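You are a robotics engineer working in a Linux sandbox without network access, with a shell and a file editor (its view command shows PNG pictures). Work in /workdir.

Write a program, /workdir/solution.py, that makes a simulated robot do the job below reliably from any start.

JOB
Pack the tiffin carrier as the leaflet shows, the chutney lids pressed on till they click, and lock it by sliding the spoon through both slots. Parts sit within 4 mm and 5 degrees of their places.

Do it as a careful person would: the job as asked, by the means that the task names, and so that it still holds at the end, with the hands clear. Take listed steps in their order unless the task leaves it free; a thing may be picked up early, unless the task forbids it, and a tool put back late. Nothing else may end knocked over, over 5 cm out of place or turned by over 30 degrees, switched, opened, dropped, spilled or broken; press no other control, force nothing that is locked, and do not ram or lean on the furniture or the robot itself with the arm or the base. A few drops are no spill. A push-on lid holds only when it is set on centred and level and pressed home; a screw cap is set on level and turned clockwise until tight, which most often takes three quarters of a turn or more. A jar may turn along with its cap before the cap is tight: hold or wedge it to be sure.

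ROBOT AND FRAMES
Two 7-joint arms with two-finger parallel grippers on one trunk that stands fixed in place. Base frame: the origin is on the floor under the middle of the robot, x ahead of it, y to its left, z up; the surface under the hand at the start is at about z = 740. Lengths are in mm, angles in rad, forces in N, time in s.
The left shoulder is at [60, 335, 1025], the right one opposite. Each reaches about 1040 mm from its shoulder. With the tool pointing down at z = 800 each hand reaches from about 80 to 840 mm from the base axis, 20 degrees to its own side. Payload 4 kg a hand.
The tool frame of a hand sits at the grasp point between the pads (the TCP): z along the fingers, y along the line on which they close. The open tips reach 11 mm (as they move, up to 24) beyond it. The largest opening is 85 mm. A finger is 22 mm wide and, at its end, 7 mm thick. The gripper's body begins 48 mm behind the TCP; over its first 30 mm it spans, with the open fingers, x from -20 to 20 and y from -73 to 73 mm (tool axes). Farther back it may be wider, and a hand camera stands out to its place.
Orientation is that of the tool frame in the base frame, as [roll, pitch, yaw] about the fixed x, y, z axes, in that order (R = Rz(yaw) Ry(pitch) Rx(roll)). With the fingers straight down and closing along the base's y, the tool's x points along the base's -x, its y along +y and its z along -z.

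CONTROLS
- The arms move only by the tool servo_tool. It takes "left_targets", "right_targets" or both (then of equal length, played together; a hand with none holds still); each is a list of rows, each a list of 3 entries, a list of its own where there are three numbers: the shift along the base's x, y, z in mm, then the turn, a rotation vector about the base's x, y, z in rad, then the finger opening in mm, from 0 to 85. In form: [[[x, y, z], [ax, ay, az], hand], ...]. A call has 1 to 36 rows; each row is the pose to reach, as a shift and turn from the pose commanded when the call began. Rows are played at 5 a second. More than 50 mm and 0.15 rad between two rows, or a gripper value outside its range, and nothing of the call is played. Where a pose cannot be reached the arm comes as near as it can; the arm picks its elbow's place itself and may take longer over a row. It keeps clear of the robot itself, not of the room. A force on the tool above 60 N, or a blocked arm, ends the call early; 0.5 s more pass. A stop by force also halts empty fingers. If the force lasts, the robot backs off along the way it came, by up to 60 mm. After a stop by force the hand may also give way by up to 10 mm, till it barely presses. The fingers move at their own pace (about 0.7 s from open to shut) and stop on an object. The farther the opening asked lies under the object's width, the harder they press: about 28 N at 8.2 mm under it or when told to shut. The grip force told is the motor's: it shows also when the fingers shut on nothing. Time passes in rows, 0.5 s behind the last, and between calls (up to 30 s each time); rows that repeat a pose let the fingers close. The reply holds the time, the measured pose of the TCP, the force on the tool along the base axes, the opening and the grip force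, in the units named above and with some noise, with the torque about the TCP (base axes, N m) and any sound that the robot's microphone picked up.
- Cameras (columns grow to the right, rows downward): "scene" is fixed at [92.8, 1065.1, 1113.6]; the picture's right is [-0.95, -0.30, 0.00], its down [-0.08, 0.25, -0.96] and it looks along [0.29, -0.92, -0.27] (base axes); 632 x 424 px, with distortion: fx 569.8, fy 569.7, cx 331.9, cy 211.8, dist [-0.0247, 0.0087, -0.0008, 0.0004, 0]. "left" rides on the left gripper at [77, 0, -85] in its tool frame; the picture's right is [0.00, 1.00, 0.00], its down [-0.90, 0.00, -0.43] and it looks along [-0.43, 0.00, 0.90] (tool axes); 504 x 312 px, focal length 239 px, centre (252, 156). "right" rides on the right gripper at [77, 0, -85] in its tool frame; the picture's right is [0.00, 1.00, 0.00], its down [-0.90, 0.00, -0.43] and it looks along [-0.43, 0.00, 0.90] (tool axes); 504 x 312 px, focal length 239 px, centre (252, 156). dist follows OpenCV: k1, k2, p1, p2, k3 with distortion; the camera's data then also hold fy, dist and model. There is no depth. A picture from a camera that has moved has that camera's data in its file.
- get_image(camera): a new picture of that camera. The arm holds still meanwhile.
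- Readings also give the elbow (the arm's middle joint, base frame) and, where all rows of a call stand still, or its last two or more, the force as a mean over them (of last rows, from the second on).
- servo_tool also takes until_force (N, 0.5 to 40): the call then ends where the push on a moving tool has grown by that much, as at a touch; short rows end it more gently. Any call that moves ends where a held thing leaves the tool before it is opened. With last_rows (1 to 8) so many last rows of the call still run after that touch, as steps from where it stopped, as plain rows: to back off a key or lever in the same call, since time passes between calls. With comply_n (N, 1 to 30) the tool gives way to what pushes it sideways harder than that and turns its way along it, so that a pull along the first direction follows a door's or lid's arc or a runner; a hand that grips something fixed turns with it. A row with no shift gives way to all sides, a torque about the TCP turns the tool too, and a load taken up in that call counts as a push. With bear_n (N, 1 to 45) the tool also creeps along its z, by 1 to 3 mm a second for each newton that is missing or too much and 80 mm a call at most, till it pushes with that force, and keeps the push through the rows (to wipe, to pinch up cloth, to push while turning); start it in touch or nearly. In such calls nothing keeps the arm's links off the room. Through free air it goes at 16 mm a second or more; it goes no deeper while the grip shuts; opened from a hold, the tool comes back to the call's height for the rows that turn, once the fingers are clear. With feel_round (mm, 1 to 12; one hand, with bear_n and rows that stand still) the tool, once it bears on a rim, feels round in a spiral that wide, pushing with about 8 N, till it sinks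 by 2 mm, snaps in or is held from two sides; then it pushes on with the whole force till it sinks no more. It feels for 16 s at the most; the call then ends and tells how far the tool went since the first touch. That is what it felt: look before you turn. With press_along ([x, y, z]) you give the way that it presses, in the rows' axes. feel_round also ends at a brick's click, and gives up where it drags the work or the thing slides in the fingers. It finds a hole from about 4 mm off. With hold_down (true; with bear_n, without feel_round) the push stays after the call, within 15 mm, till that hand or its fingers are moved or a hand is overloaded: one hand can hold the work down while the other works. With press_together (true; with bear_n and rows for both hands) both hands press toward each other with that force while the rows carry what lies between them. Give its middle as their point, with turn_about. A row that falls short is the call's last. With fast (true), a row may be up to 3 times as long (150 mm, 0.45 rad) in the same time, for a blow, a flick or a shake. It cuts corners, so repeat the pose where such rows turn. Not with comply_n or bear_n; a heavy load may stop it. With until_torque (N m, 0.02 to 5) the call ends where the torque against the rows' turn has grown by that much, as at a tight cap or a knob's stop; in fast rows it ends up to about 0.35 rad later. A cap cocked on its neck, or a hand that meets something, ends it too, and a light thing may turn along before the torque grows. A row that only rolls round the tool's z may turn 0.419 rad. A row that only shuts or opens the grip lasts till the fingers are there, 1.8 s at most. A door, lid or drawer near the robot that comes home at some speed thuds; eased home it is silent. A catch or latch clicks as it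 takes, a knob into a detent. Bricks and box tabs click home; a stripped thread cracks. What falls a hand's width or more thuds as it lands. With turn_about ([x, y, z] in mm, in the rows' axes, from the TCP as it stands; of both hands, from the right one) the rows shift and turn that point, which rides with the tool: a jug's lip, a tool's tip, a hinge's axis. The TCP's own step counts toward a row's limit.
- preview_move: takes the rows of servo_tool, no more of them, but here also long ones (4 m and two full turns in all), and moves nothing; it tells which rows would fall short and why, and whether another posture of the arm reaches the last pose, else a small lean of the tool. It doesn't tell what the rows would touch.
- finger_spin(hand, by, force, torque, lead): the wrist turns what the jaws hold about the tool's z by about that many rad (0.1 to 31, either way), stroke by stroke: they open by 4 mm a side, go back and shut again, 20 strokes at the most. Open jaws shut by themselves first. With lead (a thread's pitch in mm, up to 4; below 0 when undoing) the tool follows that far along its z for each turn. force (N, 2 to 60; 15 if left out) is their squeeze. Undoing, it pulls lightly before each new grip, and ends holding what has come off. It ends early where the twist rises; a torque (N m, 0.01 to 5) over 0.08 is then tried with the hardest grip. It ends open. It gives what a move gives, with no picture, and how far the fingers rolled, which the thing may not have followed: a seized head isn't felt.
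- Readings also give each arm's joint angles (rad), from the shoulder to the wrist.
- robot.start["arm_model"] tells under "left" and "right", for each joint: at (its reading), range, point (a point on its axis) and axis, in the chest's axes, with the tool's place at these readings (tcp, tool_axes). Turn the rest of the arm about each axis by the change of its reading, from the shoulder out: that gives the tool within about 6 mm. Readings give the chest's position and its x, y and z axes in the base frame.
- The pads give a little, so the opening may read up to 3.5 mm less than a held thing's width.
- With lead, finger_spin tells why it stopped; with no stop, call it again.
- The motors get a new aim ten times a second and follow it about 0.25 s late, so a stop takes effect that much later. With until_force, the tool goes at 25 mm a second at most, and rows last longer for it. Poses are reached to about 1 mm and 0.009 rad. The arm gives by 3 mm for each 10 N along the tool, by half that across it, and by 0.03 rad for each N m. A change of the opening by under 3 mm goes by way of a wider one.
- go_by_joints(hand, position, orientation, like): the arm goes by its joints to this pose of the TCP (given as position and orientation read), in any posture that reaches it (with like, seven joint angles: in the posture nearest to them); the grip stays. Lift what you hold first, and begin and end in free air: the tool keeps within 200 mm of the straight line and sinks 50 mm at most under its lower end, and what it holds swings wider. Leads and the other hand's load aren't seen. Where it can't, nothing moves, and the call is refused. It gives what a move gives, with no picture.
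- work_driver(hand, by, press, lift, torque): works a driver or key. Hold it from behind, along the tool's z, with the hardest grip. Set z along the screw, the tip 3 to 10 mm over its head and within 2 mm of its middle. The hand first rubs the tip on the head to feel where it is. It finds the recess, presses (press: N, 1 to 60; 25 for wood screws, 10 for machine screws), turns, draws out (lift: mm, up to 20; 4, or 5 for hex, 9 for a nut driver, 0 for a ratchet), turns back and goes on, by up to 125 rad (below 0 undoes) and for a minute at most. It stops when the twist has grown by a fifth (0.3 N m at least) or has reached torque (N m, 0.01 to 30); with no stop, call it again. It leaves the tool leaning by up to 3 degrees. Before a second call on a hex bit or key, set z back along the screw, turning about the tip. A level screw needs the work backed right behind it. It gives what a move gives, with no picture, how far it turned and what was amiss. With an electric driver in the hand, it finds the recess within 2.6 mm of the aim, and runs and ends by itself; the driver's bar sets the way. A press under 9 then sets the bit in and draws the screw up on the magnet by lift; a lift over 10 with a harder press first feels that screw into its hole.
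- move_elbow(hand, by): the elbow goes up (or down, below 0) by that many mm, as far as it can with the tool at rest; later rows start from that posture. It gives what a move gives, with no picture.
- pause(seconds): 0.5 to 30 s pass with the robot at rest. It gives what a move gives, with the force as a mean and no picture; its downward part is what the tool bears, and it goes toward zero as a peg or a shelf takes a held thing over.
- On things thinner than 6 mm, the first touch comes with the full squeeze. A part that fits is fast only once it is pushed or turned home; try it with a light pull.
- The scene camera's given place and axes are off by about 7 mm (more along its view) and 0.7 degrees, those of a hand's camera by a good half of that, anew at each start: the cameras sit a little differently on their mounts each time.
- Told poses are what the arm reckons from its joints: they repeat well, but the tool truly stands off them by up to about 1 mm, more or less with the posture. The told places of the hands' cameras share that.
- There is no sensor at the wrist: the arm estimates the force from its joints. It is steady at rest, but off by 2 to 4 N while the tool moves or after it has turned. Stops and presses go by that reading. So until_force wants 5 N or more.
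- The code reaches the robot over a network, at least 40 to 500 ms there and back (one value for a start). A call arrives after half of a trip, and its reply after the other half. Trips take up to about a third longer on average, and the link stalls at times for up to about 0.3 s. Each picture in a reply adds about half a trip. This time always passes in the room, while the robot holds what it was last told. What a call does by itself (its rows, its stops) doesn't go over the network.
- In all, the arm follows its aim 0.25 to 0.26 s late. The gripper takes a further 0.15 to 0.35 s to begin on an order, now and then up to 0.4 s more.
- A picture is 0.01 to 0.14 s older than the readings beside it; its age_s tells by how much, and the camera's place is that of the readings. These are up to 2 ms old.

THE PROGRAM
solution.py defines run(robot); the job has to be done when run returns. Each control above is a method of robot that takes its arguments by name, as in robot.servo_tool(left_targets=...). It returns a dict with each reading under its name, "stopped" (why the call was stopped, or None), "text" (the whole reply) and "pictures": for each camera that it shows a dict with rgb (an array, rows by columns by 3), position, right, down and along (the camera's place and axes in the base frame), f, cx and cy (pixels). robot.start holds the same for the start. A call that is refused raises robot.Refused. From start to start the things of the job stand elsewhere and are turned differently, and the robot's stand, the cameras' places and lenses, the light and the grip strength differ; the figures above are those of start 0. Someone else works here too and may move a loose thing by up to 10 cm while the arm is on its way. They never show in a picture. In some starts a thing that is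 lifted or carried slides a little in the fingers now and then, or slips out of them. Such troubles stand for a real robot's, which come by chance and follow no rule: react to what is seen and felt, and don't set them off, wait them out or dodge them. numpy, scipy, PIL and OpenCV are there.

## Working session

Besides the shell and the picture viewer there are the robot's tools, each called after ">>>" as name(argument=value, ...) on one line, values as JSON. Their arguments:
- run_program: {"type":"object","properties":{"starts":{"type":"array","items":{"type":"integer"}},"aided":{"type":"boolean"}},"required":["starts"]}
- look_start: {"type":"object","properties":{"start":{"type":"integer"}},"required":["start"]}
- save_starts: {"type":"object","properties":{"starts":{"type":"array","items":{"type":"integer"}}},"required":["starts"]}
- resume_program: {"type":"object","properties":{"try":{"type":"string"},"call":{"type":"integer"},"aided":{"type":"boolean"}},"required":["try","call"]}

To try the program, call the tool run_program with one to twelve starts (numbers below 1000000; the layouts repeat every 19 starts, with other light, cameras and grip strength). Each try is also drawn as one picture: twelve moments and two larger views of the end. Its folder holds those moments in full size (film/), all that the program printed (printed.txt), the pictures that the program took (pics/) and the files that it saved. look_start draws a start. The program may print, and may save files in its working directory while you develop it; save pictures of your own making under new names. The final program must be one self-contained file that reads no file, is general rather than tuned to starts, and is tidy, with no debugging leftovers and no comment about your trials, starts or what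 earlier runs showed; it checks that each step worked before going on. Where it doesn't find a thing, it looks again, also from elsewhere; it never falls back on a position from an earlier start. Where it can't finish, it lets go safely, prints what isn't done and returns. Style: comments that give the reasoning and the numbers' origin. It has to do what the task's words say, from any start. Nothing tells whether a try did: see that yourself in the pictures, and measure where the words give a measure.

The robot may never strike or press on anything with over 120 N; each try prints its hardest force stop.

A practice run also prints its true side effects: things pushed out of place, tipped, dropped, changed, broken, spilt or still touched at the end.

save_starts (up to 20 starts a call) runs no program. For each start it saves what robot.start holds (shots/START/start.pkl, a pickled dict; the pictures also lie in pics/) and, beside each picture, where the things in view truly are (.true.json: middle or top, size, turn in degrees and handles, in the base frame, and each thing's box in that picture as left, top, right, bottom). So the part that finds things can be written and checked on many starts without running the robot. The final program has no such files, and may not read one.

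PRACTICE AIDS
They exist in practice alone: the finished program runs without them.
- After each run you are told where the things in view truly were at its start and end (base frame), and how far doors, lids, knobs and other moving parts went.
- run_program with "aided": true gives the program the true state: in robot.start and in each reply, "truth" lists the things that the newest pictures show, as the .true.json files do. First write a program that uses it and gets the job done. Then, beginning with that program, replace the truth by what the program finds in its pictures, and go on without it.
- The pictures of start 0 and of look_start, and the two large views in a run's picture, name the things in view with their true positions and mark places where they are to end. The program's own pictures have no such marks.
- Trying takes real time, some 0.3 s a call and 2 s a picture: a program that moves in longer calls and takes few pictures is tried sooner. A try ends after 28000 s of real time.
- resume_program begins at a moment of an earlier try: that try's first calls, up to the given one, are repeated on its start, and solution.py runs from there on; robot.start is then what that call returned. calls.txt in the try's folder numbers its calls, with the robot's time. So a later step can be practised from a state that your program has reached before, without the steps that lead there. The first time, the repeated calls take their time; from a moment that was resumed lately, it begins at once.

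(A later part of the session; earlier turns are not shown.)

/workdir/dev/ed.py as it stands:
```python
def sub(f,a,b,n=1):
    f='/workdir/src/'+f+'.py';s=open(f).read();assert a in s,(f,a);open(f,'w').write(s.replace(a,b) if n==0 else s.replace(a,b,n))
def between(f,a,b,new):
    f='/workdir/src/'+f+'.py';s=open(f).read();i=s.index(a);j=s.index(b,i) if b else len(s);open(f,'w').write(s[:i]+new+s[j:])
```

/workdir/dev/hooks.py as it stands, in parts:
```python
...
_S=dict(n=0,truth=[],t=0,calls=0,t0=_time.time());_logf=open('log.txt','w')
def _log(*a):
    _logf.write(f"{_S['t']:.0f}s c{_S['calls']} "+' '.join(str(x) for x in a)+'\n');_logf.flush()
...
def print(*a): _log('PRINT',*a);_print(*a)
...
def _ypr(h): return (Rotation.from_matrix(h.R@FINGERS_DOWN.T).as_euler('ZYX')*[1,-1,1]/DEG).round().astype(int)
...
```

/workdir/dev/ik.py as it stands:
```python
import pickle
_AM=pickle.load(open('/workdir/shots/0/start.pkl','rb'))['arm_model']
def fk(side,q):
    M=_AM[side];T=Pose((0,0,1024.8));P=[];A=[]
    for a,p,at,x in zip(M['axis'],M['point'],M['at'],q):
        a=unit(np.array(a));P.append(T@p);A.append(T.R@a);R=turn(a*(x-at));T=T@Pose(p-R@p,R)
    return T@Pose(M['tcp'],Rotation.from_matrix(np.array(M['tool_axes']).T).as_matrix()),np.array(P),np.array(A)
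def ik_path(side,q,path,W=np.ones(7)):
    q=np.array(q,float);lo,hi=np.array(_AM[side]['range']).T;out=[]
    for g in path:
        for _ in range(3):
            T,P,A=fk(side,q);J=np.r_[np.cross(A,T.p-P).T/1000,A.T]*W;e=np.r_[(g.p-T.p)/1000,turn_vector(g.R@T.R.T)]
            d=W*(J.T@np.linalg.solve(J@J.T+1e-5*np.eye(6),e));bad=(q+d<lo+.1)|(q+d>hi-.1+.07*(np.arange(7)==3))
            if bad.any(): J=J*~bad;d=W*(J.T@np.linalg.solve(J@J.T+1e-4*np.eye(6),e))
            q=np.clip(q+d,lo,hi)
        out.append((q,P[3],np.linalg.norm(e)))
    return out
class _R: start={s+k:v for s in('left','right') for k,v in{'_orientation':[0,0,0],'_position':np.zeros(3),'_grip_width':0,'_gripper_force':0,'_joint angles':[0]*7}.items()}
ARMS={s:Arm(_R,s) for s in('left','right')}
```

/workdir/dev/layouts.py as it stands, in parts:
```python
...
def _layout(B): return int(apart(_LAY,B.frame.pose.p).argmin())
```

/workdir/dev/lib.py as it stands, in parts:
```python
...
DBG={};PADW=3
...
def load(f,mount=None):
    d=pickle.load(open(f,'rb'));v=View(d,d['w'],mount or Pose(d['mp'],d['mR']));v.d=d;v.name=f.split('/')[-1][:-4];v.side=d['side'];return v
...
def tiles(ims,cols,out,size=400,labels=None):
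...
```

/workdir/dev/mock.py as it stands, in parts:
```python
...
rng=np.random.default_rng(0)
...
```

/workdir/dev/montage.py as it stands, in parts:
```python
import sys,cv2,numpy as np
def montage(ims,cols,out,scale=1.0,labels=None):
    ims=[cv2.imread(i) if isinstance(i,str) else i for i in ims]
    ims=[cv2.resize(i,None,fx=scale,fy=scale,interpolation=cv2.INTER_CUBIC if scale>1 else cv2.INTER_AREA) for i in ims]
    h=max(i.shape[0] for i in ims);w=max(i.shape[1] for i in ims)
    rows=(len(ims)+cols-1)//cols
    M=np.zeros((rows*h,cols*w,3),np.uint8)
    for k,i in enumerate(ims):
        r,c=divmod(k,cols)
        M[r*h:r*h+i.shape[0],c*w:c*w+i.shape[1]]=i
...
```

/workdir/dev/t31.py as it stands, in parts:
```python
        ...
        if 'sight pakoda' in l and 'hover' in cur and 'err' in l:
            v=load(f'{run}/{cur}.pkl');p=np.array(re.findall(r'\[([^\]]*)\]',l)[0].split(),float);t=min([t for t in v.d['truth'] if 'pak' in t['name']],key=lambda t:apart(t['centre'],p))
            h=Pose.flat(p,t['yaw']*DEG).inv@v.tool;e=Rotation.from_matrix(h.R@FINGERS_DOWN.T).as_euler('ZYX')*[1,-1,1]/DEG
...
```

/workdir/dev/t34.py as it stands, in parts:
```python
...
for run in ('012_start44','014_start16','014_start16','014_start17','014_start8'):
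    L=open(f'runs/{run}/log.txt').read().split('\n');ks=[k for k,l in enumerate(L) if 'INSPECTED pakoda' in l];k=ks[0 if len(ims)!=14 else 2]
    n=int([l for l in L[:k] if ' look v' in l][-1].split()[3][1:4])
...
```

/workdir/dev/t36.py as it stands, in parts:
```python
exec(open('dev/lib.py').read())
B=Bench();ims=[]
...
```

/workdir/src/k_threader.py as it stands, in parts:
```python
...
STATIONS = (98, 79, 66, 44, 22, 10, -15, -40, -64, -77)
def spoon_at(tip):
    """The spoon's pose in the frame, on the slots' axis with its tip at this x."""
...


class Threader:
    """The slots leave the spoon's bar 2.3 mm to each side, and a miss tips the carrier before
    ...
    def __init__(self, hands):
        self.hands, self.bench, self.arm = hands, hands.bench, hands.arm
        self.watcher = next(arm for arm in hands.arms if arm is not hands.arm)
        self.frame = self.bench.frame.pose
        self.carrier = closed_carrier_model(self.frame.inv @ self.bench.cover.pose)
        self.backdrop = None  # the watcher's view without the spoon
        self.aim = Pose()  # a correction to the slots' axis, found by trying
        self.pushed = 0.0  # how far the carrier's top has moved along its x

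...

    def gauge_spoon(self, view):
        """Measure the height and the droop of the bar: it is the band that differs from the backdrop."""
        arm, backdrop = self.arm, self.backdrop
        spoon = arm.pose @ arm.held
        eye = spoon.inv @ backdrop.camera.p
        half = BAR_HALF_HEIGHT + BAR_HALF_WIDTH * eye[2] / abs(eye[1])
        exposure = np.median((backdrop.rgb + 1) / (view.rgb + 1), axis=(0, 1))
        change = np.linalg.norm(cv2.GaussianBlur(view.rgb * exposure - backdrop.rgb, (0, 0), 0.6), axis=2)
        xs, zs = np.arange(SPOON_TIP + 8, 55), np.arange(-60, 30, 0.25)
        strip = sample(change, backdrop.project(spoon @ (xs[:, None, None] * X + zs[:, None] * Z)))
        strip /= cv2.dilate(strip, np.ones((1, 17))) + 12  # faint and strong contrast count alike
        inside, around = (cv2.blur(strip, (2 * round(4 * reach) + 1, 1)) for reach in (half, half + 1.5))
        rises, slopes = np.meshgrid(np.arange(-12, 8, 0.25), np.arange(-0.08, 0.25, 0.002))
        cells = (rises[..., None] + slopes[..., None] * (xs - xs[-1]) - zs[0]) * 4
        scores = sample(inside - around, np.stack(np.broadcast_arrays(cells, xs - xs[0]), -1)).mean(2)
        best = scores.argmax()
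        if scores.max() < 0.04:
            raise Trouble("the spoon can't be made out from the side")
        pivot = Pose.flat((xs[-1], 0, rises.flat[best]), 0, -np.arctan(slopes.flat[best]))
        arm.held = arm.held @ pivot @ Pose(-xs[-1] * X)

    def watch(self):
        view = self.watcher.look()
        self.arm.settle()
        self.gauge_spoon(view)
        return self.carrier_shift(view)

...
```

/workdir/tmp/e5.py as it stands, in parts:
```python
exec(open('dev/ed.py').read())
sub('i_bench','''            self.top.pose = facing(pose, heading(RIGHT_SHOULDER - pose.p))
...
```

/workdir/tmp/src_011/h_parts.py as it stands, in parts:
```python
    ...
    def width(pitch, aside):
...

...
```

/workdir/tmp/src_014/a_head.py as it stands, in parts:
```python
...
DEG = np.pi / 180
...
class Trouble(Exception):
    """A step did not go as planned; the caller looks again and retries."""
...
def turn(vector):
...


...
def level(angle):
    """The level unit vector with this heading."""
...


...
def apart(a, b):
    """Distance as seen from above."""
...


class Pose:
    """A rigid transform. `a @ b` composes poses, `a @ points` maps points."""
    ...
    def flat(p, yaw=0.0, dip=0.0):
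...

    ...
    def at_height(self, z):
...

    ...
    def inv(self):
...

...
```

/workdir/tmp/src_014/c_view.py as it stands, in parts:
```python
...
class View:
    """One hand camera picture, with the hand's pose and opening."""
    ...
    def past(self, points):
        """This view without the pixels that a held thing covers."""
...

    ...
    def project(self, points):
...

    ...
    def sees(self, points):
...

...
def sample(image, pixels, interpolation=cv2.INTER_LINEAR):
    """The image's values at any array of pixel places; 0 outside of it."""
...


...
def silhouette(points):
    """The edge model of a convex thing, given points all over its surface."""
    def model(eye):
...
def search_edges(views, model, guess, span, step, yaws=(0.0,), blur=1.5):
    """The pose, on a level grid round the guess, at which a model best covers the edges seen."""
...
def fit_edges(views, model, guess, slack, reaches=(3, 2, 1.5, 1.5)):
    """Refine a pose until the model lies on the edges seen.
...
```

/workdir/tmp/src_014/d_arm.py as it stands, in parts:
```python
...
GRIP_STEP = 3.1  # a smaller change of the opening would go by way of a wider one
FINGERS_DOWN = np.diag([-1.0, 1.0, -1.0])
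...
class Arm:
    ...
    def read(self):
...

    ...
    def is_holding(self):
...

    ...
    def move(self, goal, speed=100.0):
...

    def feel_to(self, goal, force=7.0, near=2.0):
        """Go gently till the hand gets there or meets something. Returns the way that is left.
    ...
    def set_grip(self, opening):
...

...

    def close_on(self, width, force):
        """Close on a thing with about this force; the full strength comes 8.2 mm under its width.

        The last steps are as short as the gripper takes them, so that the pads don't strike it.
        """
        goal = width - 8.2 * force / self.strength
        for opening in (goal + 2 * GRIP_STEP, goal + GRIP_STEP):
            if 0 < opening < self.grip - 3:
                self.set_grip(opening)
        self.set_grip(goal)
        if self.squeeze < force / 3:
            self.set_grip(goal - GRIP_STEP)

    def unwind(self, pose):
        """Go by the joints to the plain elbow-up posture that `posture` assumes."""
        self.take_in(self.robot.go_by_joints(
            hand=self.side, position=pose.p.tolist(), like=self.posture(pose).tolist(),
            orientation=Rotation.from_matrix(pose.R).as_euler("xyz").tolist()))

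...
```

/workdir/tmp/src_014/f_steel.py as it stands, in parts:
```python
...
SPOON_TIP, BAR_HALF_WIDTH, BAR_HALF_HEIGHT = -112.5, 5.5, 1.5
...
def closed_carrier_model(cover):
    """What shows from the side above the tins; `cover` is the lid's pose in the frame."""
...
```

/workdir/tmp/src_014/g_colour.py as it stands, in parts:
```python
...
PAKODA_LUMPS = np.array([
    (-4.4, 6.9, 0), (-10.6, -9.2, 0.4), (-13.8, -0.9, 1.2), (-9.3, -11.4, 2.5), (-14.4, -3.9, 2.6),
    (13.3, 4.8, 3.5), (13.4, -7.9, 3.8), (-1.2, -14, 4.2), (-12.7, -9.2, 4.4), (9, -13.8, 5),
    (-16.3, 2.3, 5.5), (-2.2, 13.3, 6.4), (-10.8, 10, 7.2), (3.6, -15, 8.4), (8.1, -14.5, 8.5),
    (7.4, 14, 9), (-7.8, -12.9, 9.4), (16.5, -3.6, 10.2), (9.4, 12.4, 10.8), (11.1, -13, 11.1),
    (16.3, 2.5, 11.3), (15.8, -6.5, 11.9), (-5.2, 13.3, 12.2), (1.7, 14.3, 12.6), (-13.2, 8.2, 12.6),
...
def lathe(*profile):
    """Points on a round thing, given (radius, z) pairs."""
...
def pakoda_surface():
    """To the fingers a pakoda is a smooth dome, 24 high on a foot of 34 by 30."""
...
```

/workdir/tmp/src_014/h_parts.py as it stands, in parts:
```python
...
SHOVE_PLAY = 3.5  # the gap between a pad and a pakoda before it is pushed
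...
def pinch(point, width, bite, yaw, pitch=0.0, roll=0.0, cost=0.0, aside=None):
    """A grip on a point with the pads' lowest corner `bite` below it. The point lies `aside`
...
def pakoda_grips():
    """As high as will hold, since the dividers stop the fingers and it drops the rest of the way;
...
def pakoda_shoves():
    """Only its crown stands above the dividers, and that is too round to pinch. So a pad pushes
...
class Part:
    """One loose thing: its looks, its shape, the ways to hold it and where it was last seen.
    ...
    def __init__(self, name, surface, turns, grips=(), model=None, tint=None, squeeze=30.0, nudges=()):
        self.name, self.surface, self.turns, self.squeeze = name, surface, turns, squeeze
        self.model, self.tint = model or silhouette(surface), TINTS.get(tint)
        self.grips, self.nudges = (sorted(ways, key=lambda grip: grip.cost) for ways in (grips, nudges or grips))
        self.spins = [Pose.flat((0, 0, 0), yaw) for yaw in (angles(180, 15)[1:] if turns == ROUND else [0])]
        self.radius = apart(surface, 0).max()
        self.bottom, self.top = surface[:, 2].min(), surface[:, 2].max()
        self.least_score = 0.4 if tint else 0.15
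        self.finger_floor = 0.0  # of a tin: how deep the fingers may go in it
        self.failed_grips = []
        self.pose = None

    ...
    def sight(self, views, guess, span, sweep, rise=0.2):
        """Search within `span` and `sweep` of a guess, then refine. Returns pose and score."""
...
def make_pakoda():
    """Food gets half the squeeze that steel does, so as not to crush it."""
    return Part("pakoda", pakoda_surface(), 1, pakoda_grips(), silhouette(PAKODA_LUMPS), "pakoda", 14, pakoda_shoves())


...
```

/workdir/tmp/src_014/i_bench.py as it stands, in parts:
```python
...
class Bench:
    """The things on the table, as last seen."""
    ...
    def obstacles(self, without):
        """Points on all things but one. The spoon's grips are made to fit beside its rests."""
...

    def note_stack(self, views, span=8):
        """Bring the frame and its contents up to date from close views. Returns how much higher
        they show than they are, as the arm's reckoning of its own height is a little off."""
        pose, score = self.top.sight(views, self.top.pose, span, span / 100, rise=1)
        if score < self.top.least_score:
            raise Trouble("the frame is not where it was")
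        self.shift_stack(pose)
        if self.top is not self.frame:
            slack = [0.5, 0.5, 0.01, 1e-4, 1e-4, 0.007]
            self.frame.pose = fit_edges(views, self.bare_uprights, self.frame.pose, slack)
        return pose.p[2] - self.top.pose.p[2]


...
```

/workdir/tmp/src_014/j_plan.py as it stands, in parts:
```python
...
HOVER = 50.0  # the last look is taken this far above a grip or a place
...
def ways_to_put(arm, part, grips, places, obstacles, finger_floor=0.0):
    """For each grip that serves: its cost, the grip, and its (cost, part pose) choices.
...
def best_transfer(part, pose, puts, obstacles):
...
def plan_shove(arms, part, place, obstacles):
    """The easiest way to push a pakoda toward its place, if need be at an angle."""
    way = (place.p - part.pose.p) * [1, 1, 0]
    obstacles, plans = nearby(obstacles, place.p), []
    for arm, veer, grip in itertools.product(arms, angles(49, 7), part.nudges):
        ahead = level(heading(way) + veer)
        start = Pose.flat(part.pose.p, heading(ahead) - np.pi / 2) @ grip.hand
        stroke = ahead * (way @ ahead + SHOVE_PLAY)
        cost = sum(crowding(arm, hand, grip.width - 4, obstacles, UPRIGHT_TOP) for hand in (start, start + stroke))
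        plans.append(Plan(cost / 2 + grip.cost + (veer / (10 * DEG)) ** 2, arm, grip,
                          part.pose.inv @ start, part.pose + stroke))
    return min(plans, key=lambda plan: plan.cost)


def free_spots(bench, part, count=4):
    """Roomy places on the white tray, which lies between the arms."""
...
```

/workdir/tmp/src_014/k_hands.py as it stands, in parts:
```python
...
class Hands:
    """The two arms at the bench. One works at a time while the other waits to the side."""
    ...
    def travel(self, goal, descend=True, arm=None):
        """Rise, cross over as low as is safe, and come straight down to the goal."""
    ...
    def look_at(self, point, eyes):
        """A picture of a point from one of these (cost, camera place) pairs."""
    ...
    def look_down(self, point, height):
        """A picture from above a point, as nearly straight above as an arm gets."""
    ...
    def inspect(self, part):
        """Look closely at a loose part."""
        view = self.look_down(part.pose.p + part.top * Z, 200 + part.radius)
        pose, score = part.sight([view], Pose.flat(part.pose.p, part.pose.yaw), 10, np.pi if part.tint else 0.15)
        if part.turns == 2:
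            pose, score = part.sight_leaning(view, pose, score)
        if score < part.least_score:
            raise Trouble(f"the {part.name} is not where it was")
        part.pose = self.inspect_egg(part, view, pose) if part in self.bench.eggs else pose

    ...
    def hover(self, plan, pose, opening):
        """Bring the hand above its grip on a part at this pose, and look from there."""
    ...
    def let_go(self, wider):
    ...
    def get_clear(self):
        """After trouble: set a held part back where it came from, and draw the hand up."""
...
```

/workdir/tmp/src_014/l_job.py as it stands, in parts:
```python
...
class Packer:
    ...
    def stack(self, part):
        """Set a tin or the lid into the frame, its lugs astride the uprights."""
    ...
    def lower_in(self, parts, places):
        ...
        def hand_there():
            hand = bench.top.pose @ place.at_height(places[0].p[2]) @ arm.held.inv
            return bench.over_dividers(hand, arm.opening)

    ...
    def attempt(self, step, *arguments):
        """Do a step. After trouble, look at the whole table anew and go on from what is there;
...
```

View /workdir/tmp/a.png

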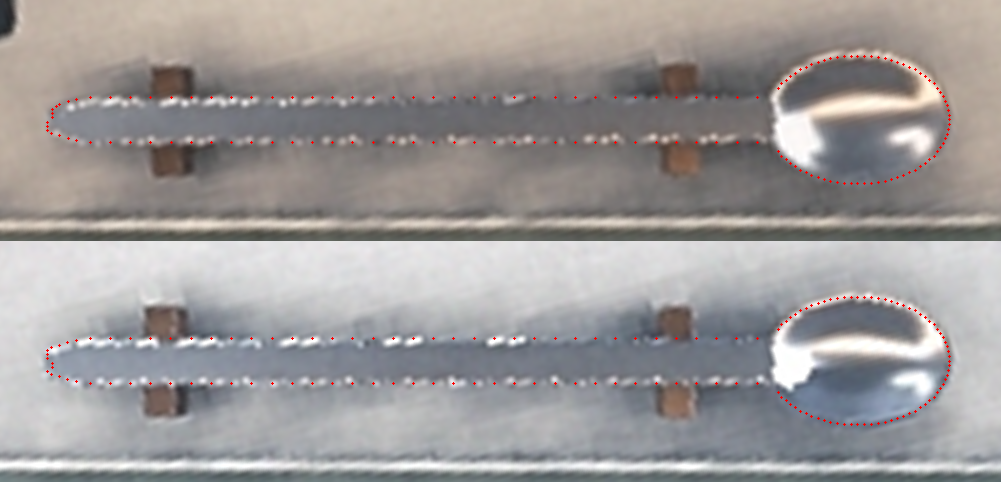

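```bash
cd /workdir && cat > dev/t37.py <<'E'
exec(open('dev/lib.py').read())
import re
class A: pass
ims=[]
for run in sorted(glob.glob('runs/01[3-9]*')):
    F=sorted(glob.glob(run+'/v*watch__*.pkl'));o=[]
    for f in F:
        v=load(f);S=v.d['state']
        if 'post' in f:
            if o: print(run[6:].replace('_start',':'),*o);o=[]
            T=Threader.__new__(Threader);T.frame=Pose(*S['poses'][0]);T.carrier=closed_carrier_model(T.frame.inv@Pose(*S['poses'][4]));T.backdrop=v
            guess = search_edges([v], T.carrier, T.frame, 8, 1.0)[0];seen = fit_edges([v], T.carrier, guess, [3, 3, 3, 0.002, 0.002, 0.002]);v.camera = T.frame @ seen.inv @ v.camera;k=0;continue
        if k>=len(STATIONS): continue
        T.arm=A();T.arm.pose=T.frame@spoon_at(STATIONS[k]);T.arm.held=Pose();T.gauged=k>0
        try: T.gauge_spoon(v);h=T.arm.held;o.append(f'{(h@(55*X))[2]:.1f},{(h@(SPOON_TIP*X))[2]:.1f}/{DBG["s"]*100:.0f}')
        except Trouble: o.append(f'X/{DBG["s"]*100:.0f}')
        if run[-11:] in sys.argv[1:] and k in(0,2,4,6,7,8,9) and len(ims)<21: ims.append(cv2.cvtColor((DBG['strip'].T[::-1][40:200]*255).clip(0,255).astype(np.uint8),8))
        k+=1
    if o: print(run[6:].replace('_start',':'),*o)
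if ims: tiles(ims,7,'tmp/a.png',160)
E
python - <<'E'
exec(open('dev/ed.py').read())
sub('k_threader',"        best = scores.argmax()\n","        best = scores.argmax();DBG.update(s=scores.max(),strip=strip)\n")
E
python dev/t37.py 014_start13 014_start17
```

```text
13:40 -0.5,-0.5/8 -1.3,-0.2/7 -1.0,0.7/8 0.0,-0.3/8 0.0,-1.3/8
13:40 -1.5,2.8/7 -1.5,0.5/7 -0.3,0.4/7 -0.5,-1.5/7 -0.2,-1.3/8 1.5,-0.2/8 -0.2,-0.3/9 -0.2,-0.3/10 -0.2,-0.9/11 0.0,-0.0/12
13:43 -0.3,0.1/10 -0.2,-0.6/11 -0.2,-0.9/11 0.5,-0.2/12 0.3,0.2/12 -0.5,-1.2/13 0.3,-0.1/12 0.3,-0.1/12 0.5,0.5/12 -0.5,-0.5/12
14:11 1.5,1.2/11 0.3,0.2/12 -0.5,-1.2/11 1.5,-0.5/9 -0.3,2.1/7 -0.5,-0.5/8 0.3,-4.8/7 -3.8,1.6/5 -0.8,-0.1/4 1.8,0.4/5
14:12 -0.7,-1.1/10 0.3,-0.8/10 0.0,-0.0/10 0.0,-0.0/9 0.5,0.5/9 -0.2,-0.3/9 0.0,-0.0/10 0.5,1.2/10 0.5,0.5/12 0.0,-0.0/12
14:13 -0.8,-0.8/5 1.0,1.0/6 -0.2,-0.9/4 -0.0,0.7/4 -0.5,-0.2/5 -0.8,-0.8/5 -0.5,0.8/5 -0.5,-0.5/5 -2.0,5.0/5 X/4
14:13 -0.8,-0.8/5 0.3,0.2/5 -0.5,0.2/5 -0.0,1.0/5 0.0,-0.0/5 -0.0,0.7/6 -0.5,0.5/5 -1.2,-2.3/5 1.5,-1.5/4 -0.2,-0.3/5
14:16 -0.5,-2.5/7 -0.3,2.1/7 -1.0,-1.7/6 -0.3,0.4/6 -0.8,0.3/6 0.8,0.4/6 0.7,1.8/6 -0.5,-1.2/4 3.5,-1.8/4 -3.0,2.7/5
14:17 -0.0,1.7/9 2.8,-1.6/10 -0.8,0.9/7 -1.3,0.4/7 2.3,0.9/6 -1.5,-0.8/7 -0.5,0.8/6 0.8,-0.6/5 X/4
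14:18 -0.7,-1.4/9 -0.8,0.9/10 0.0,-0.7/10 0.5,0.5/11 -1.0,-1.3/11 0.8,0.7/12 0.5,0.5/13 -0.8,-0.8/11 0.3,0.2/13 -0.5,-0.5/12
```

View /workdir/tmp/a.png

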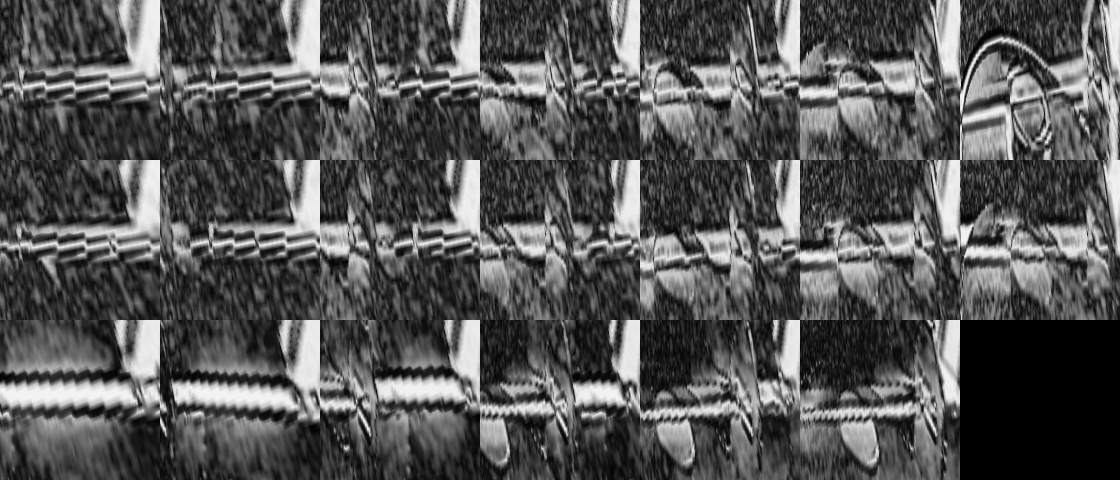

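```bash
cd /workdir && python - <<'E'
exec(open('dev/ed.py').read())
between('k_threader',"    def gauge_spoon","    def watch(self)",'''    def gauge_spoon(self, view):
        """Measure the height and the droop of the bar: it is the band that differs from the backdrop.
        Steel shows faintly before steel, so the looks are added up, the older ones fading."""
        arm, backdrop = self.arm, self.backdrop
        spoon = arm.pose @ arm.held @ self.sag.inv
        eye = spoon.inv @ backdrop.camera.p
        half = BAR_HALF_HEIGHT + BAR_HALF_WIDTH * eye[2] / abs(eye[1])
        exposure = np.median((backdrop.rgb + 1) / (view.rgb + 1), axis=(0, 1))
        change = np.linalg.norm(cv2.GaussianBlur(view.rgb * exposure - backdrop.rgb, (0, 0), 0.6), axis=2)
        xs, zs = np.arange(SPOON_TIP + 8, 40), np.arange(-60, 30, 0.25)
        strip = sample(change, backdrop.project(spoon @ (xs[:, None, None] * X + zs[:, None] * Z)))
        strip /= cv2.dilate(strip, np.ones((1, 17))) + 12  # faint and strong contrast count alike
        inside, around = (cv2.blur(strip, (2 * round(4 * reach) + 1, 1)) for reach in (half, half + 2))
        self.band = 0.8 * self.band + inside - around
        rises, slopes = np.meshgrid(np.arange(-12, 8, 0.25), np.arange(-0.08, 0.25, 0.002))
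        cells = (rises[..., None] + slopes[..., None] * (xs - xs[-1]) - zs[0]) * 4
        scores = sample(self.band, np.stack(np.broadcast_arrays(cells, xs - xs[0]), -1)).mean(2)
        best = scores.argmax();DBG.update(s=scores.max(),strip=self.band)
        if scores.max() < 0.03:
            raise Trouble("the spoon can't be made out from the side")
        self.sag = Pose.flat((xs[-1], 0, rises.flat[best]), 0, -np.arctan(slopes.flat[best])) @ Pose(-xs[-1] * X)
        arm.held = arm.pose.inv @ spoon @ self.sag

''')
sub('k_threader',"        self.aim = Pose()  #","        self.band, self.sag = 0.0, Pose()  # where the bar shows, and how far that is from where it was gripped\n        self.aim = Pose()  #")
E
cat > dev/t37.py <<'E'
exec(open('dev/lib.py').read())
import re
class A: pass
for run in sorted(sum((glob.glob('runs/'+p) for p in sys.argv[1:]),[])):
    o=[];L=open(run+'/log.txt').read().split('\n')
    for i,l in enumerate(L):
        if ' look v' not in l or 'watch__' not in l: continue
        f=f'{run}/{l.split()[3]}.pkl';v=load(f);S=v.d['state']
        if 'post' in f:
            if o: print(run[6:].replace('_start',':'),*o);o=[]
            T=Threader.__new__(Threader);T.frame=Pose(*S['poses'][0]);T.carrier=closed_carrier_model(T.frame.inv@Pose(*S['poses'][4]));T.backdrop=v;T.band=0;T.sag=Pose();T.arm=A();T.arm.held=Pose(*S['arms'][S['arm']][4])
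            guess = search_edges([v], T.carrier, T.frame, 8, 1.0)[0];seen = fit_edges([v], T.carrier, guess, [3, 3, 3, 0.002, 0.002, 0.002]);v.camera = T.frame @ seen.inv @ v.camera;k=0;continue
        if 'WATCH' not in L[i+1]: continue
        w=L[i+1];tip=np.array(re.findall(r'\[([^\]]*)\]',w)[1].split(),float);dip=float(w.split('dip')[1].split()[0])
        nx=glob.glob(f'{run}/v{int(l.split()[3][1:4])+1:03d}*')
        S2=pickle.load(open(nx[0],'rb'))['state'];h=S2['arms'][S['arm']][4]
        if h is None: continue
        T.arm.pose=T.frame@Pose.flat(tip,0,dip*DEG)@Pose(-SPOON_TIP*X)@Pose(*h).inv
        if k==1: d=prev.inv@Pose(*S['arms'][S['arm']][4]);T.arm.held=T.arm.held@d
        prev=Pose(*h)
        try: T.gauge_spoon(v);h=T.sag;o.append(f'{(h@(55*X))[2]:.1f},{(h@(SPOON_TIP*X))[2]:.1f}'+f'/{DBG["s"]*100:.0f}'*(k==0))
        except Trouble: o.append(f'X/{DBG["s"]*100:.0f}')
        k+=1
    if o: print(run[6:].replace('_start',':'),*o)
E
python dev/t37.py '01[34]*'
```

```text
13:40 -0.0,0.3/10 -0.3,0.1 -0.2,-0.3 -0.5,-0.5
13:40 -0.2,-0.6/9 -0.2,-0.9 -0.7,-0.8 1.2,-1.4 0.7,-1.3 0.4,-1.3 0.2,-1.5 0.2,-1.5 0.2,-1.5
13:43 0.2,0.6/14 0.3,0.2 0.3,0.2 0.0,-0.0 0.3,0.2 0.0,-0.0 0.3,-0.1 0.3,-0.1 0.0,-0.0
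14:11 2.3,2.2/16 2.3,2.2 2.3,1.9 2.6,1.9 2.3,1.9 2.0,2.0 2.3,1.6 2.0,2.0 0.6,2.3
14:12 0.0,-0.0/13 -0.2,-0.3 -0.2,-0.3 -0.2,-0.3 0.0,-0.3 -0.2,-0.3 0.1,-0.6 0.0,-0.3 0.1,-0.6
14:13 -1.2,-1.3/7 -0.4,-1.4 -1.0,-1.3 -1.0,-1.3 -1.0,-1.3 -1.2,-1.3 -1.3,-0.9 -1.3,-0.9 -1.0,-1.0
14:13 -1.1,-0.4/7 -0.7,-0.8 -0.7,-0.8 -0.8,-0.4 -1.1,-0.1 -1.1,-0.1 -1.4,0.3 -1.1,0.2 -1.1,0.2
14:16 0.5,-2.5/9 -0.4,-1.7 -0.6,-2.0 -1.5,-1.5 -1.5,-1.5 -1.5,-1.2 -1.5,-1.5 -1.5,-1.2 -1.5,-1.5 -1.5,-1.5 -1.5,-1.5
14:17 0.8,0.4/10 1.4,-0.6 1.4,-0.6 0.9,-0.5 0.6,-0.4 -0.2,-0.3 -0.2,-0.3 -0.2,-0.6
14:18 -1.0,-1.0/12 -1.2,-1.3 -1.3,-0.9 -1.3,-0.9 -1.3,-0.9 -1.3,-0.6 -1.0,-0.7 -1.3,-0.6 -1.0,-0.7
```

```bash
cd /workdir && python - <<'E'
exec(open('dev/ed.py').read())
sub('k_threader',";DBG.update(s=scores.max(),strip=self.band)","")
sub('i_bench','''        if score < self.top.least_score:
            raise Trouble("the frame is not where it was")''','''        edges = pose @ self.top.model(pose.inv @ view.camera.p)[:, 0]
        if score < 0.2 * max(view.sees(edges).mean(), 0.3):  # the hand and its load hide a part of them
            raise Trouble("the frame is not where it was")''')
sub('i_bench','''    def note_stack(self, views, span=8):
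        """Bring the frame and its contents up to date from close views.''','''    def note_stack(self, view, span=8):
        """Bring the frame and its contents up to date from a close view.''')
sub('i_bench',"self.top.sight(views, self.top.pose, span,","self.top.sight([view], self.top.pose, span,")
sub('i_bench',"fit_edges(views, self.bare_uprights","fit_edges([view], self.bare_uprights")
import re
for n in('k_hands','l_job'):
    s=open(f'src/{n}.py').read();s=re.sub(r'note_stack\(\[(.*?)\]',r'note_stack(\1',s);open(f'src/{n}.py','w').write(s)
sub('k_hands',"10, np.pi if part.tint else 0.15)","10, np.pi if part.tint else 0.0)")
between('d_arm',"    def close_on","    def unwind",'''    def close_on(self, width, force):
        """Close on a thing with about this force; the full strength comes 8.2 mm under its width.
        It goes in one step, as a step that ends just at the thing's width can bring the full strength."""
        self.set_grip(width - max(8.2 * force / self.strength, 3))
        if self.squeeze < force / 3:
            self.set_grip(self.grip - GRIP_STEP)

''')
sub('j_plan',"(way @ ahead + SHOVE_PLAY)","(way @ ahead + SHOVE_PLAY + 2)")
sub('l_job',"place.at_height(places[0].p[2]) @ arm.held.inv","place.at_height(places[0].p[2]) @ Pose(-part.bounce) @ arm.held.inv")
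sub('h_parts',"        self.failed_grips = []\n","        self.bounce = 0 * Z  # how it shifts as it lands in a tin\n        self.failed_grips = []\n")
sub('h_parts','''    return Part("pakoda", pakoda_surface(), 1, pakoda_grips(), silhouette(PAKODA_LUMPS), "pakoda", 14, pakoda_shoves())''','''    pakoda = Part("pakoda", pakoda_surface(), 1, pakoda_grips(), silhouette(PAKODA_LUMPS), "pakoda", 14, pakoda_shoves())
    pakoda.bounce = np.array([0.7, 2.0, 0.0])
    return pakoda''')
E
cat > dev/x6.py <<'E'
def _photo(P):
    H,B=P.hands,P.bench;rng=np.random.default_rng(int(B.frame.pose.p[0]*1000)%9973);out=[]
    def tr(p):
        t=min([t for t in _S['truth'] if 'pak' in t['name']],key=lambda t:apart(p,t['centre']));return np.array([*t['centre'],t['yaw'],t['tilt']])
    def shots(c,ways):
        names=[]
        for az,el in ways:
            try: names.append(H.look_at(c,[(d/15+abs(a)/4,c+d*(level((az+a)*DEG)*np.cos(el*DEG)+Z*np.sin(el*DEG))) for d in (165,190,220) for a in (-10,0,10)]).name)
            except Trouble as e:
                _log('SHOT',az,el,e)
                if 'neither' not in str(e): H.get_clear()
        t=tr(c);out.append((t,names));_pk.dump(out,open('photo.pkl','wb'));_log('PHOTO',t,len(names));return t
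    order=sorted(B.pakodas,key=lambda p:-min(apart(B.obstacles(p),p.pose.p).min(),60)+apart(p.pose.p,[400,-150,0])/15);part=order.pop(0)
    H.inspect(part);t=shots(part.pose.p+12*Z,[(az+el,el) for az in range(0,360,36) for el in (32,55)])
    while _S['t']<2000:
      try:
        c=t[:3];ball=Part('pakoda',lathe((8,-11),(15,-3),(15,3),(8,11)),1,[pinch(0*Z,30,10,y*DEG,p*DEG,aside=0) for y in range(0,360,30) for p in (-40,-25,25)],tint='pakoda');pose=Pose(c);O=B.obstacles(part);best=None
        for _ in range(60):
            g=ball.grips[rng.integers(len(ball.grips))];pitch=_ypr(g.hand)[1];rot=np.sign(pitch)*rng.uniform(55,88)*DEG
            spots=list(free_spots(B,part));R=turn(Z*rng.uniform(-1,1)*2)@turn(g.hand.R[:,1]*rot)
            puts={a:ways_to_put(a,ball,[g],[Pose(s+rng.uniform(16,30)*Z,R) for s in spots[:2]],O) for a in H.arms};plan=best_transfer(ball,pose,puts,O);cost=plan.cost-g.cost-abs(rot)*8
            if best is None or cost<best[0]: best=(cost,plan)
        plan=best[1];arm=plan.arm;H.hover(plan,pose,44);pose=Pose(tr(c)[:3]);arm.feel_to(pose@plan.take)
        for w in (25.5,22,18.8):
            arm.set_grip(w)
            if arm.squeeze>5: break
        arm.move(arm.pose+HOVER*Z,60);part.pose=None;H.travel(plan.goal@plan.take+30*Z);arm.feel_to(plan.goal@plan.take);_log('TUMBLE',_ypr(plan.take),_ypr(plan.goal@plan.take),arm.is_holding());H.let_go(14)
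        H.look_down(plan.goal.p,260);t=tr(plan.goal.p);part.pose=Pose(t[:3]-12*Z);a=rng.uniform(0,360)
        t=shots(t[:3],[(0,89)]+[(a+k*90,48) for k in range(4 if t[4]>5 else 0)])
      except Exception as e:
        _log('TRIAL',_tb.format_exc()[-300:]);H.get_clear();part.pose=part.pose or Pose(t[:3]-12*Z);part=order.pop(0);H.inspect(part);t=tr(part.pose.p)
_steps0=Packer.steps
def _steps(self):
    self.attempt(lambda:0);S=_steps0(self);k=_layout(self.bench);_log('LAYOUT',k)
    return [('photo',_photo,self)] if k in(1,2,4,5,6) else S
Packer.steps=_steps
_clear0=Hands.get_clear
def _clear(self):
    if _S['t']>2400: raise RuntimeError('time')
    _clear0(self)
Hands.get_clear=_clear
E
cat dev/layouts.py | cut -c1-200; cat dev/mock.py; cat > dev/t38.py <<'E'
exec(open('dev/lib.py').read())
# right and wrong places: score over visible share
B=Bench();A=[B.frame,*B.tins.values(),B.cover];o=[]
for f in sorted(glob.glob('runs/014_start[18]*/v*check_load*'))[::3]:
    v=load(f);S=v.d['state'];top=A[S['top']];g=Pose(*S['poses'][S['top']]);l,h=S['arms'][S['arm']][3:]
    if l<6 or apart(v.tool.p,g.p)>150: continue
    v=v.past(v.tool@Pose(*h)@(B.pakodas[0].surface if l<12 else B.eggs[0].surface));r=[]
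    for d in (0*Z,40*X,-25*Y,70*Y):
        p,s=top.sight([v],g+d,8,.08,rise=1);r.append(s/max(.3,v.sees(p@top.model(p.inv@v.camera.p)[:,0]).mean()))
    o.append(r)
print(len(o),np.percentile(o,[0,5,50,95,100],axis=0))
E
python dev/t38.py
```

```text
_LAY=np.array([[383.0, 121.0, 9.0], [488.0, 157.0, -94.0], [459.0, 270.0, -90.0], [513.0, 226.0, -101.0], [420.0, 116.0, -91.0], [573.0, 219.0, -94.0], [558.0, 176.0, -95.0], [463.0, 228.0, -90.0], [5
def _layout(B): return int(apart(_LAY,B.frame.pose.p).argmin())
# kinematic mock: whole job without vision; reports joint margins, elbow height, troubles
__name__='x';exec(open('/workdir/dev/t13.py').read());exec(open('/workdir/dev/ik.py').read())
class Mock:
    class Refused(Exception): pass
    def __init__(s,P):
        s.P=P;s.q={a.side:a.posture(a.home) for a in P.hands.arms};s.t=0;s.g=dict(left=85,right=85);s.notes=[];s.low=2000;s.q7=0;s.pics=0
        for a in P.hands.arms: s.q[a.side]=ik_path(a.side,s.q[a.side],[a.home])[-1][0]
    def reply(s,stopped=None):
        r=dict(stopped=stopped,heard='click')
        for k,q in s.q.items():
            T,Pn,_=fk(k,q);r.update({k+'_position':T.p,k+'_orientation':Rotation.from_matrix(T.R).as_euler('xyz'),k+'_grip_width':s.g[k],k+'_gripper_force':0,k+'_joint angles':q,k+'_elbow':Pn[3],k+'_wrist_force':[0,0,0]})
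        return r
    def where(s): return '/'.join(f.name for f in __import__('traceback').extract_stack()[4:-3] if f.name not in('follow','servo','attempt','pack'))
    def servo_tool(s,**k):
        for side in s.q:
            if side+'_targets' in k:
                rows=k[side+'_targets'];T=fk(side,s.q[side])[0];path=[Pose(T.p+p,turn(w)@T.R) for p,w,g in rows]
                assert len(rows)<=36
                for a,b in zip([T]+path,path): assert np.linalg.norm(a.p-b.p)<50 and np.linalg.norm(turn_vector(a.R@b.R.T))<.15,s.where()
                o=ik_path(side,s.q[side],path);s.q[side]=o[-1][0];s.g[side]=rows[-1][2];s.t+=.2*len(rows)+.9
                low=min(e[2] for _,e,_ in o);q7=max(abs(q[6]) for q,_,_ in o);q4=min(q[3] for q,_,_ in o);q6=max(abs(q[5]) for q,_,_ in o);q5=max(abs(q[4]) for q,_,_ in o);err=max(e for _,_,e in o)
                def body(k,q):
                    T,Pn,_=fk(k,q);return np.concatenate([np.linspace(Pn[1],Pn[3],10),np.linspace(Pn[3],Pn[5],10),np.linspace(Pn[5],T.p,10)])
                other=[k for k in s.q if k!=side][0];ob=np.r_[body(other,s.q[other]),np.linspace([-66,0,900],[-66,0,1700],20)];gap=min(np.linalg.norm(body(side,q)[:,None]-ob,axis=2).min() for q,_,_ in o[::-4])
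                if gap<150: s.notes.append(f'  GAP {gap:.0f} {s.where()}')
                s.low=min(s.low,low);s.q7=max(s.q7,q7)
                if low<1120 or q7>2.9 or err>.004 or q4<.2 or q6>1.93 or q5>2.5: s.notes.append(f'  {side} low{low:.0f} q7 {q7:.2f} q4 {q4:.2f} q5 {q5:.1f} q6 {q6:.2f} err {err*1000:.0f} {T.p.round()}>{path[-1].p.round()} {s.where()}')
        return s.reply()
    def pause(s,seconds): s.t+=seconds+.5;return s.reply()
    def go_by_joints(s,hand,position,orientation,like):
        s.q[hand]=ik_path(hand,like,[Pose(position,Rotation.from_euler('xyz',orientation).as_matrix())])[-1][0];s.t+=4;return s.reply()
    def move_elbow(s,hand,by):
        q=s.q[hand];T=fk(hand,q)[0];s.t+=2.5
        for _ in range(60):
            _,Pn,A=fk(hand,q);n=np.linalg.svd(np.r_[np.cross(A,T.p-Pn).T/1000,A.T])[2][-1]*.05
            c=max((q+n,q-n),key=lambda c:fk(hand,c)[1][3][2])
            if fk(hand,c)[1][3][2]<=Pn[3][2] or abs(c[6])>2.9: break
            q=ik_path(hand,c,[T])[-1][0]
        s.q[hand]=q;return s.reply()
    def get_image(s,camera):
        C=fk(camera,s.q[camera])[0]@MOUNT;s.t+=1.5;s.pics+=1
        return dict(pictures={camera:dict(rgb=np.zeros((312,504,3)),f=239,cx=252,cy=156,position=C.p,right=C.R[:,0],down=C.R[:,1],along=C.R[:,2])})
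rng=np.random.default_rng(0)
Part.sight=lambda s,v,g,*a,**k:(g,.9);Part.sight_held=lambda s,v,g:(g,.9);Part.refine=lambda s,v,g,k:(g,.9);Part.colouring=lambda *a:1
search_edges=lambda v,m,g,*a,**k:(g,.9);fit_edges=lambda v,m,g,*a,**k:g;View.tinted=lambda s,t:s
Threader.carrier_shift=lambda *a:0;Threader.gauge_spoon=lambda *a:True
def _close(s,w,f): s.set_grip(w);s.shut=w;s.robot.t+=2
Arm.close_on=_close;Arm.is_holding=lambda s:s.grip==getattr(s,'shut',0)
Bench.note_all=lambda *a:None
_plan0=plan_move
def plan_move(*a):
    p,d=_plan0(*a);PL.append(f"{a[1].name[:3]}{p.arm.side[0].upper()}{p.cost:.0f}{'' if d else '*'}");return p,d
if os.environ.get('EXTRA'): exec(open(os.environ['EXTRA']).read())
for s in map(int,sys.argv[1:]):
    t0=time.time();P=packer(s);M=Mock(P);P.troubles=(Trouble,Mock.Refused);PL=[]
    for a in P.hands.arms: a.robot=M;a.strength=30;a.take_in(M.reply())
    P.pack();print(s,f'sim {M.t:.0f} pics {M.pics} low {M.low:.0f} q7 {M.q7:.2f}',*PL,f'({time.time()-t0:.0f}s)');[print(n[:170]) for n in M.notes[:4]];sys.stdout.flush()
51 [[ 0.31 -0.01  0.   -0.02]
 [ 0.34  0.    0.01  0.  ]
 [ 0.48  0.05  0.08  0.07]
 [ 0.64  0.15  0.14  0.18]
 [ 0.73  0.19  0.18  0.24]]
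```

```bash
cd /workdir && sed -i 's/if score < 0.2 \* max(view.sees/if score < 0.23 * max(view.sees/' src/i_bench.py && cat > tmp/e6.py <<'E'
import pickle as _pk,traceback as _tb
class _D(dict):
    def __getitem__(s,k): return M.t*3 if k=='t' else [dict(name='pakoda',centre=p.pose.p+12*Z if p.pose else np.array([400,-100,756.]),yaw=0,tilt=100) for p in P.bench.pakodas]
_S=_D();_log=lambda *a:print(*a);_layout=lambda b:1;View.name='v'
def _ypr(h): return (Rotation.from_matrix(h.R@FINGERS_DOWN.T).as_euler('ZYX')*[1,-1,1]/DEG).round().astype(int)
exec(open('dev/x6.py').read())
E
(python dev/mock.py 3 &  EXTRA=tmp/e6.py python dev/mock.py 1; wait) 2>&1 | cut -c1-200 | tail -22; rm -f photo.pkl; dev/build.sh dev/layouts.py dev/x6.py
```

```text
SHOT 356 32 neither hand can look there
PHOTO [ 399.1  -296.94  752.      0.    100.  ] 16
TUMBLE [-30 -25   0] [-31  60   0] False
PHOTO [ 400. -100.  756.    0.  100.] 5
TUMBLE [60 25  0] [130 -45   0] False
PHOTO [ 400. -100.  756.    0.  100.] 5
TRIAL  line 87, in travel
    arm.follow([arm.pose] + way, FAST)
    ~~~~~~~~~~^^^^^^^^^^^^^^^^^^^^^^^^
  File "/workdir/src/d_arm.py", line 151, in follow
    raise Trouble(f"the {self.side} hand did not get there: {stopped or 'it fell short'}")
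x.Trouble: the right hand did not get there: it fell short

TUMBLE [ 60 -40   0] [ 4 46  0] False
PHOTO [ 400. -100.  756.    0.  100.] 5
TUMBLE [-150  -25    0] [-89  33   0] False
PHOTO [ 400. -100.  756.    0.  100.] 5
1 sim 733 pics 47 low 1170 q7 2.95 (60s)
  GAP 112 shots/look_at/travel
  GAP 113 shots/look_at/move
  GAP 113 shots/look_at/set_grip
  GAP 112 shots/look_at/travel/move
```

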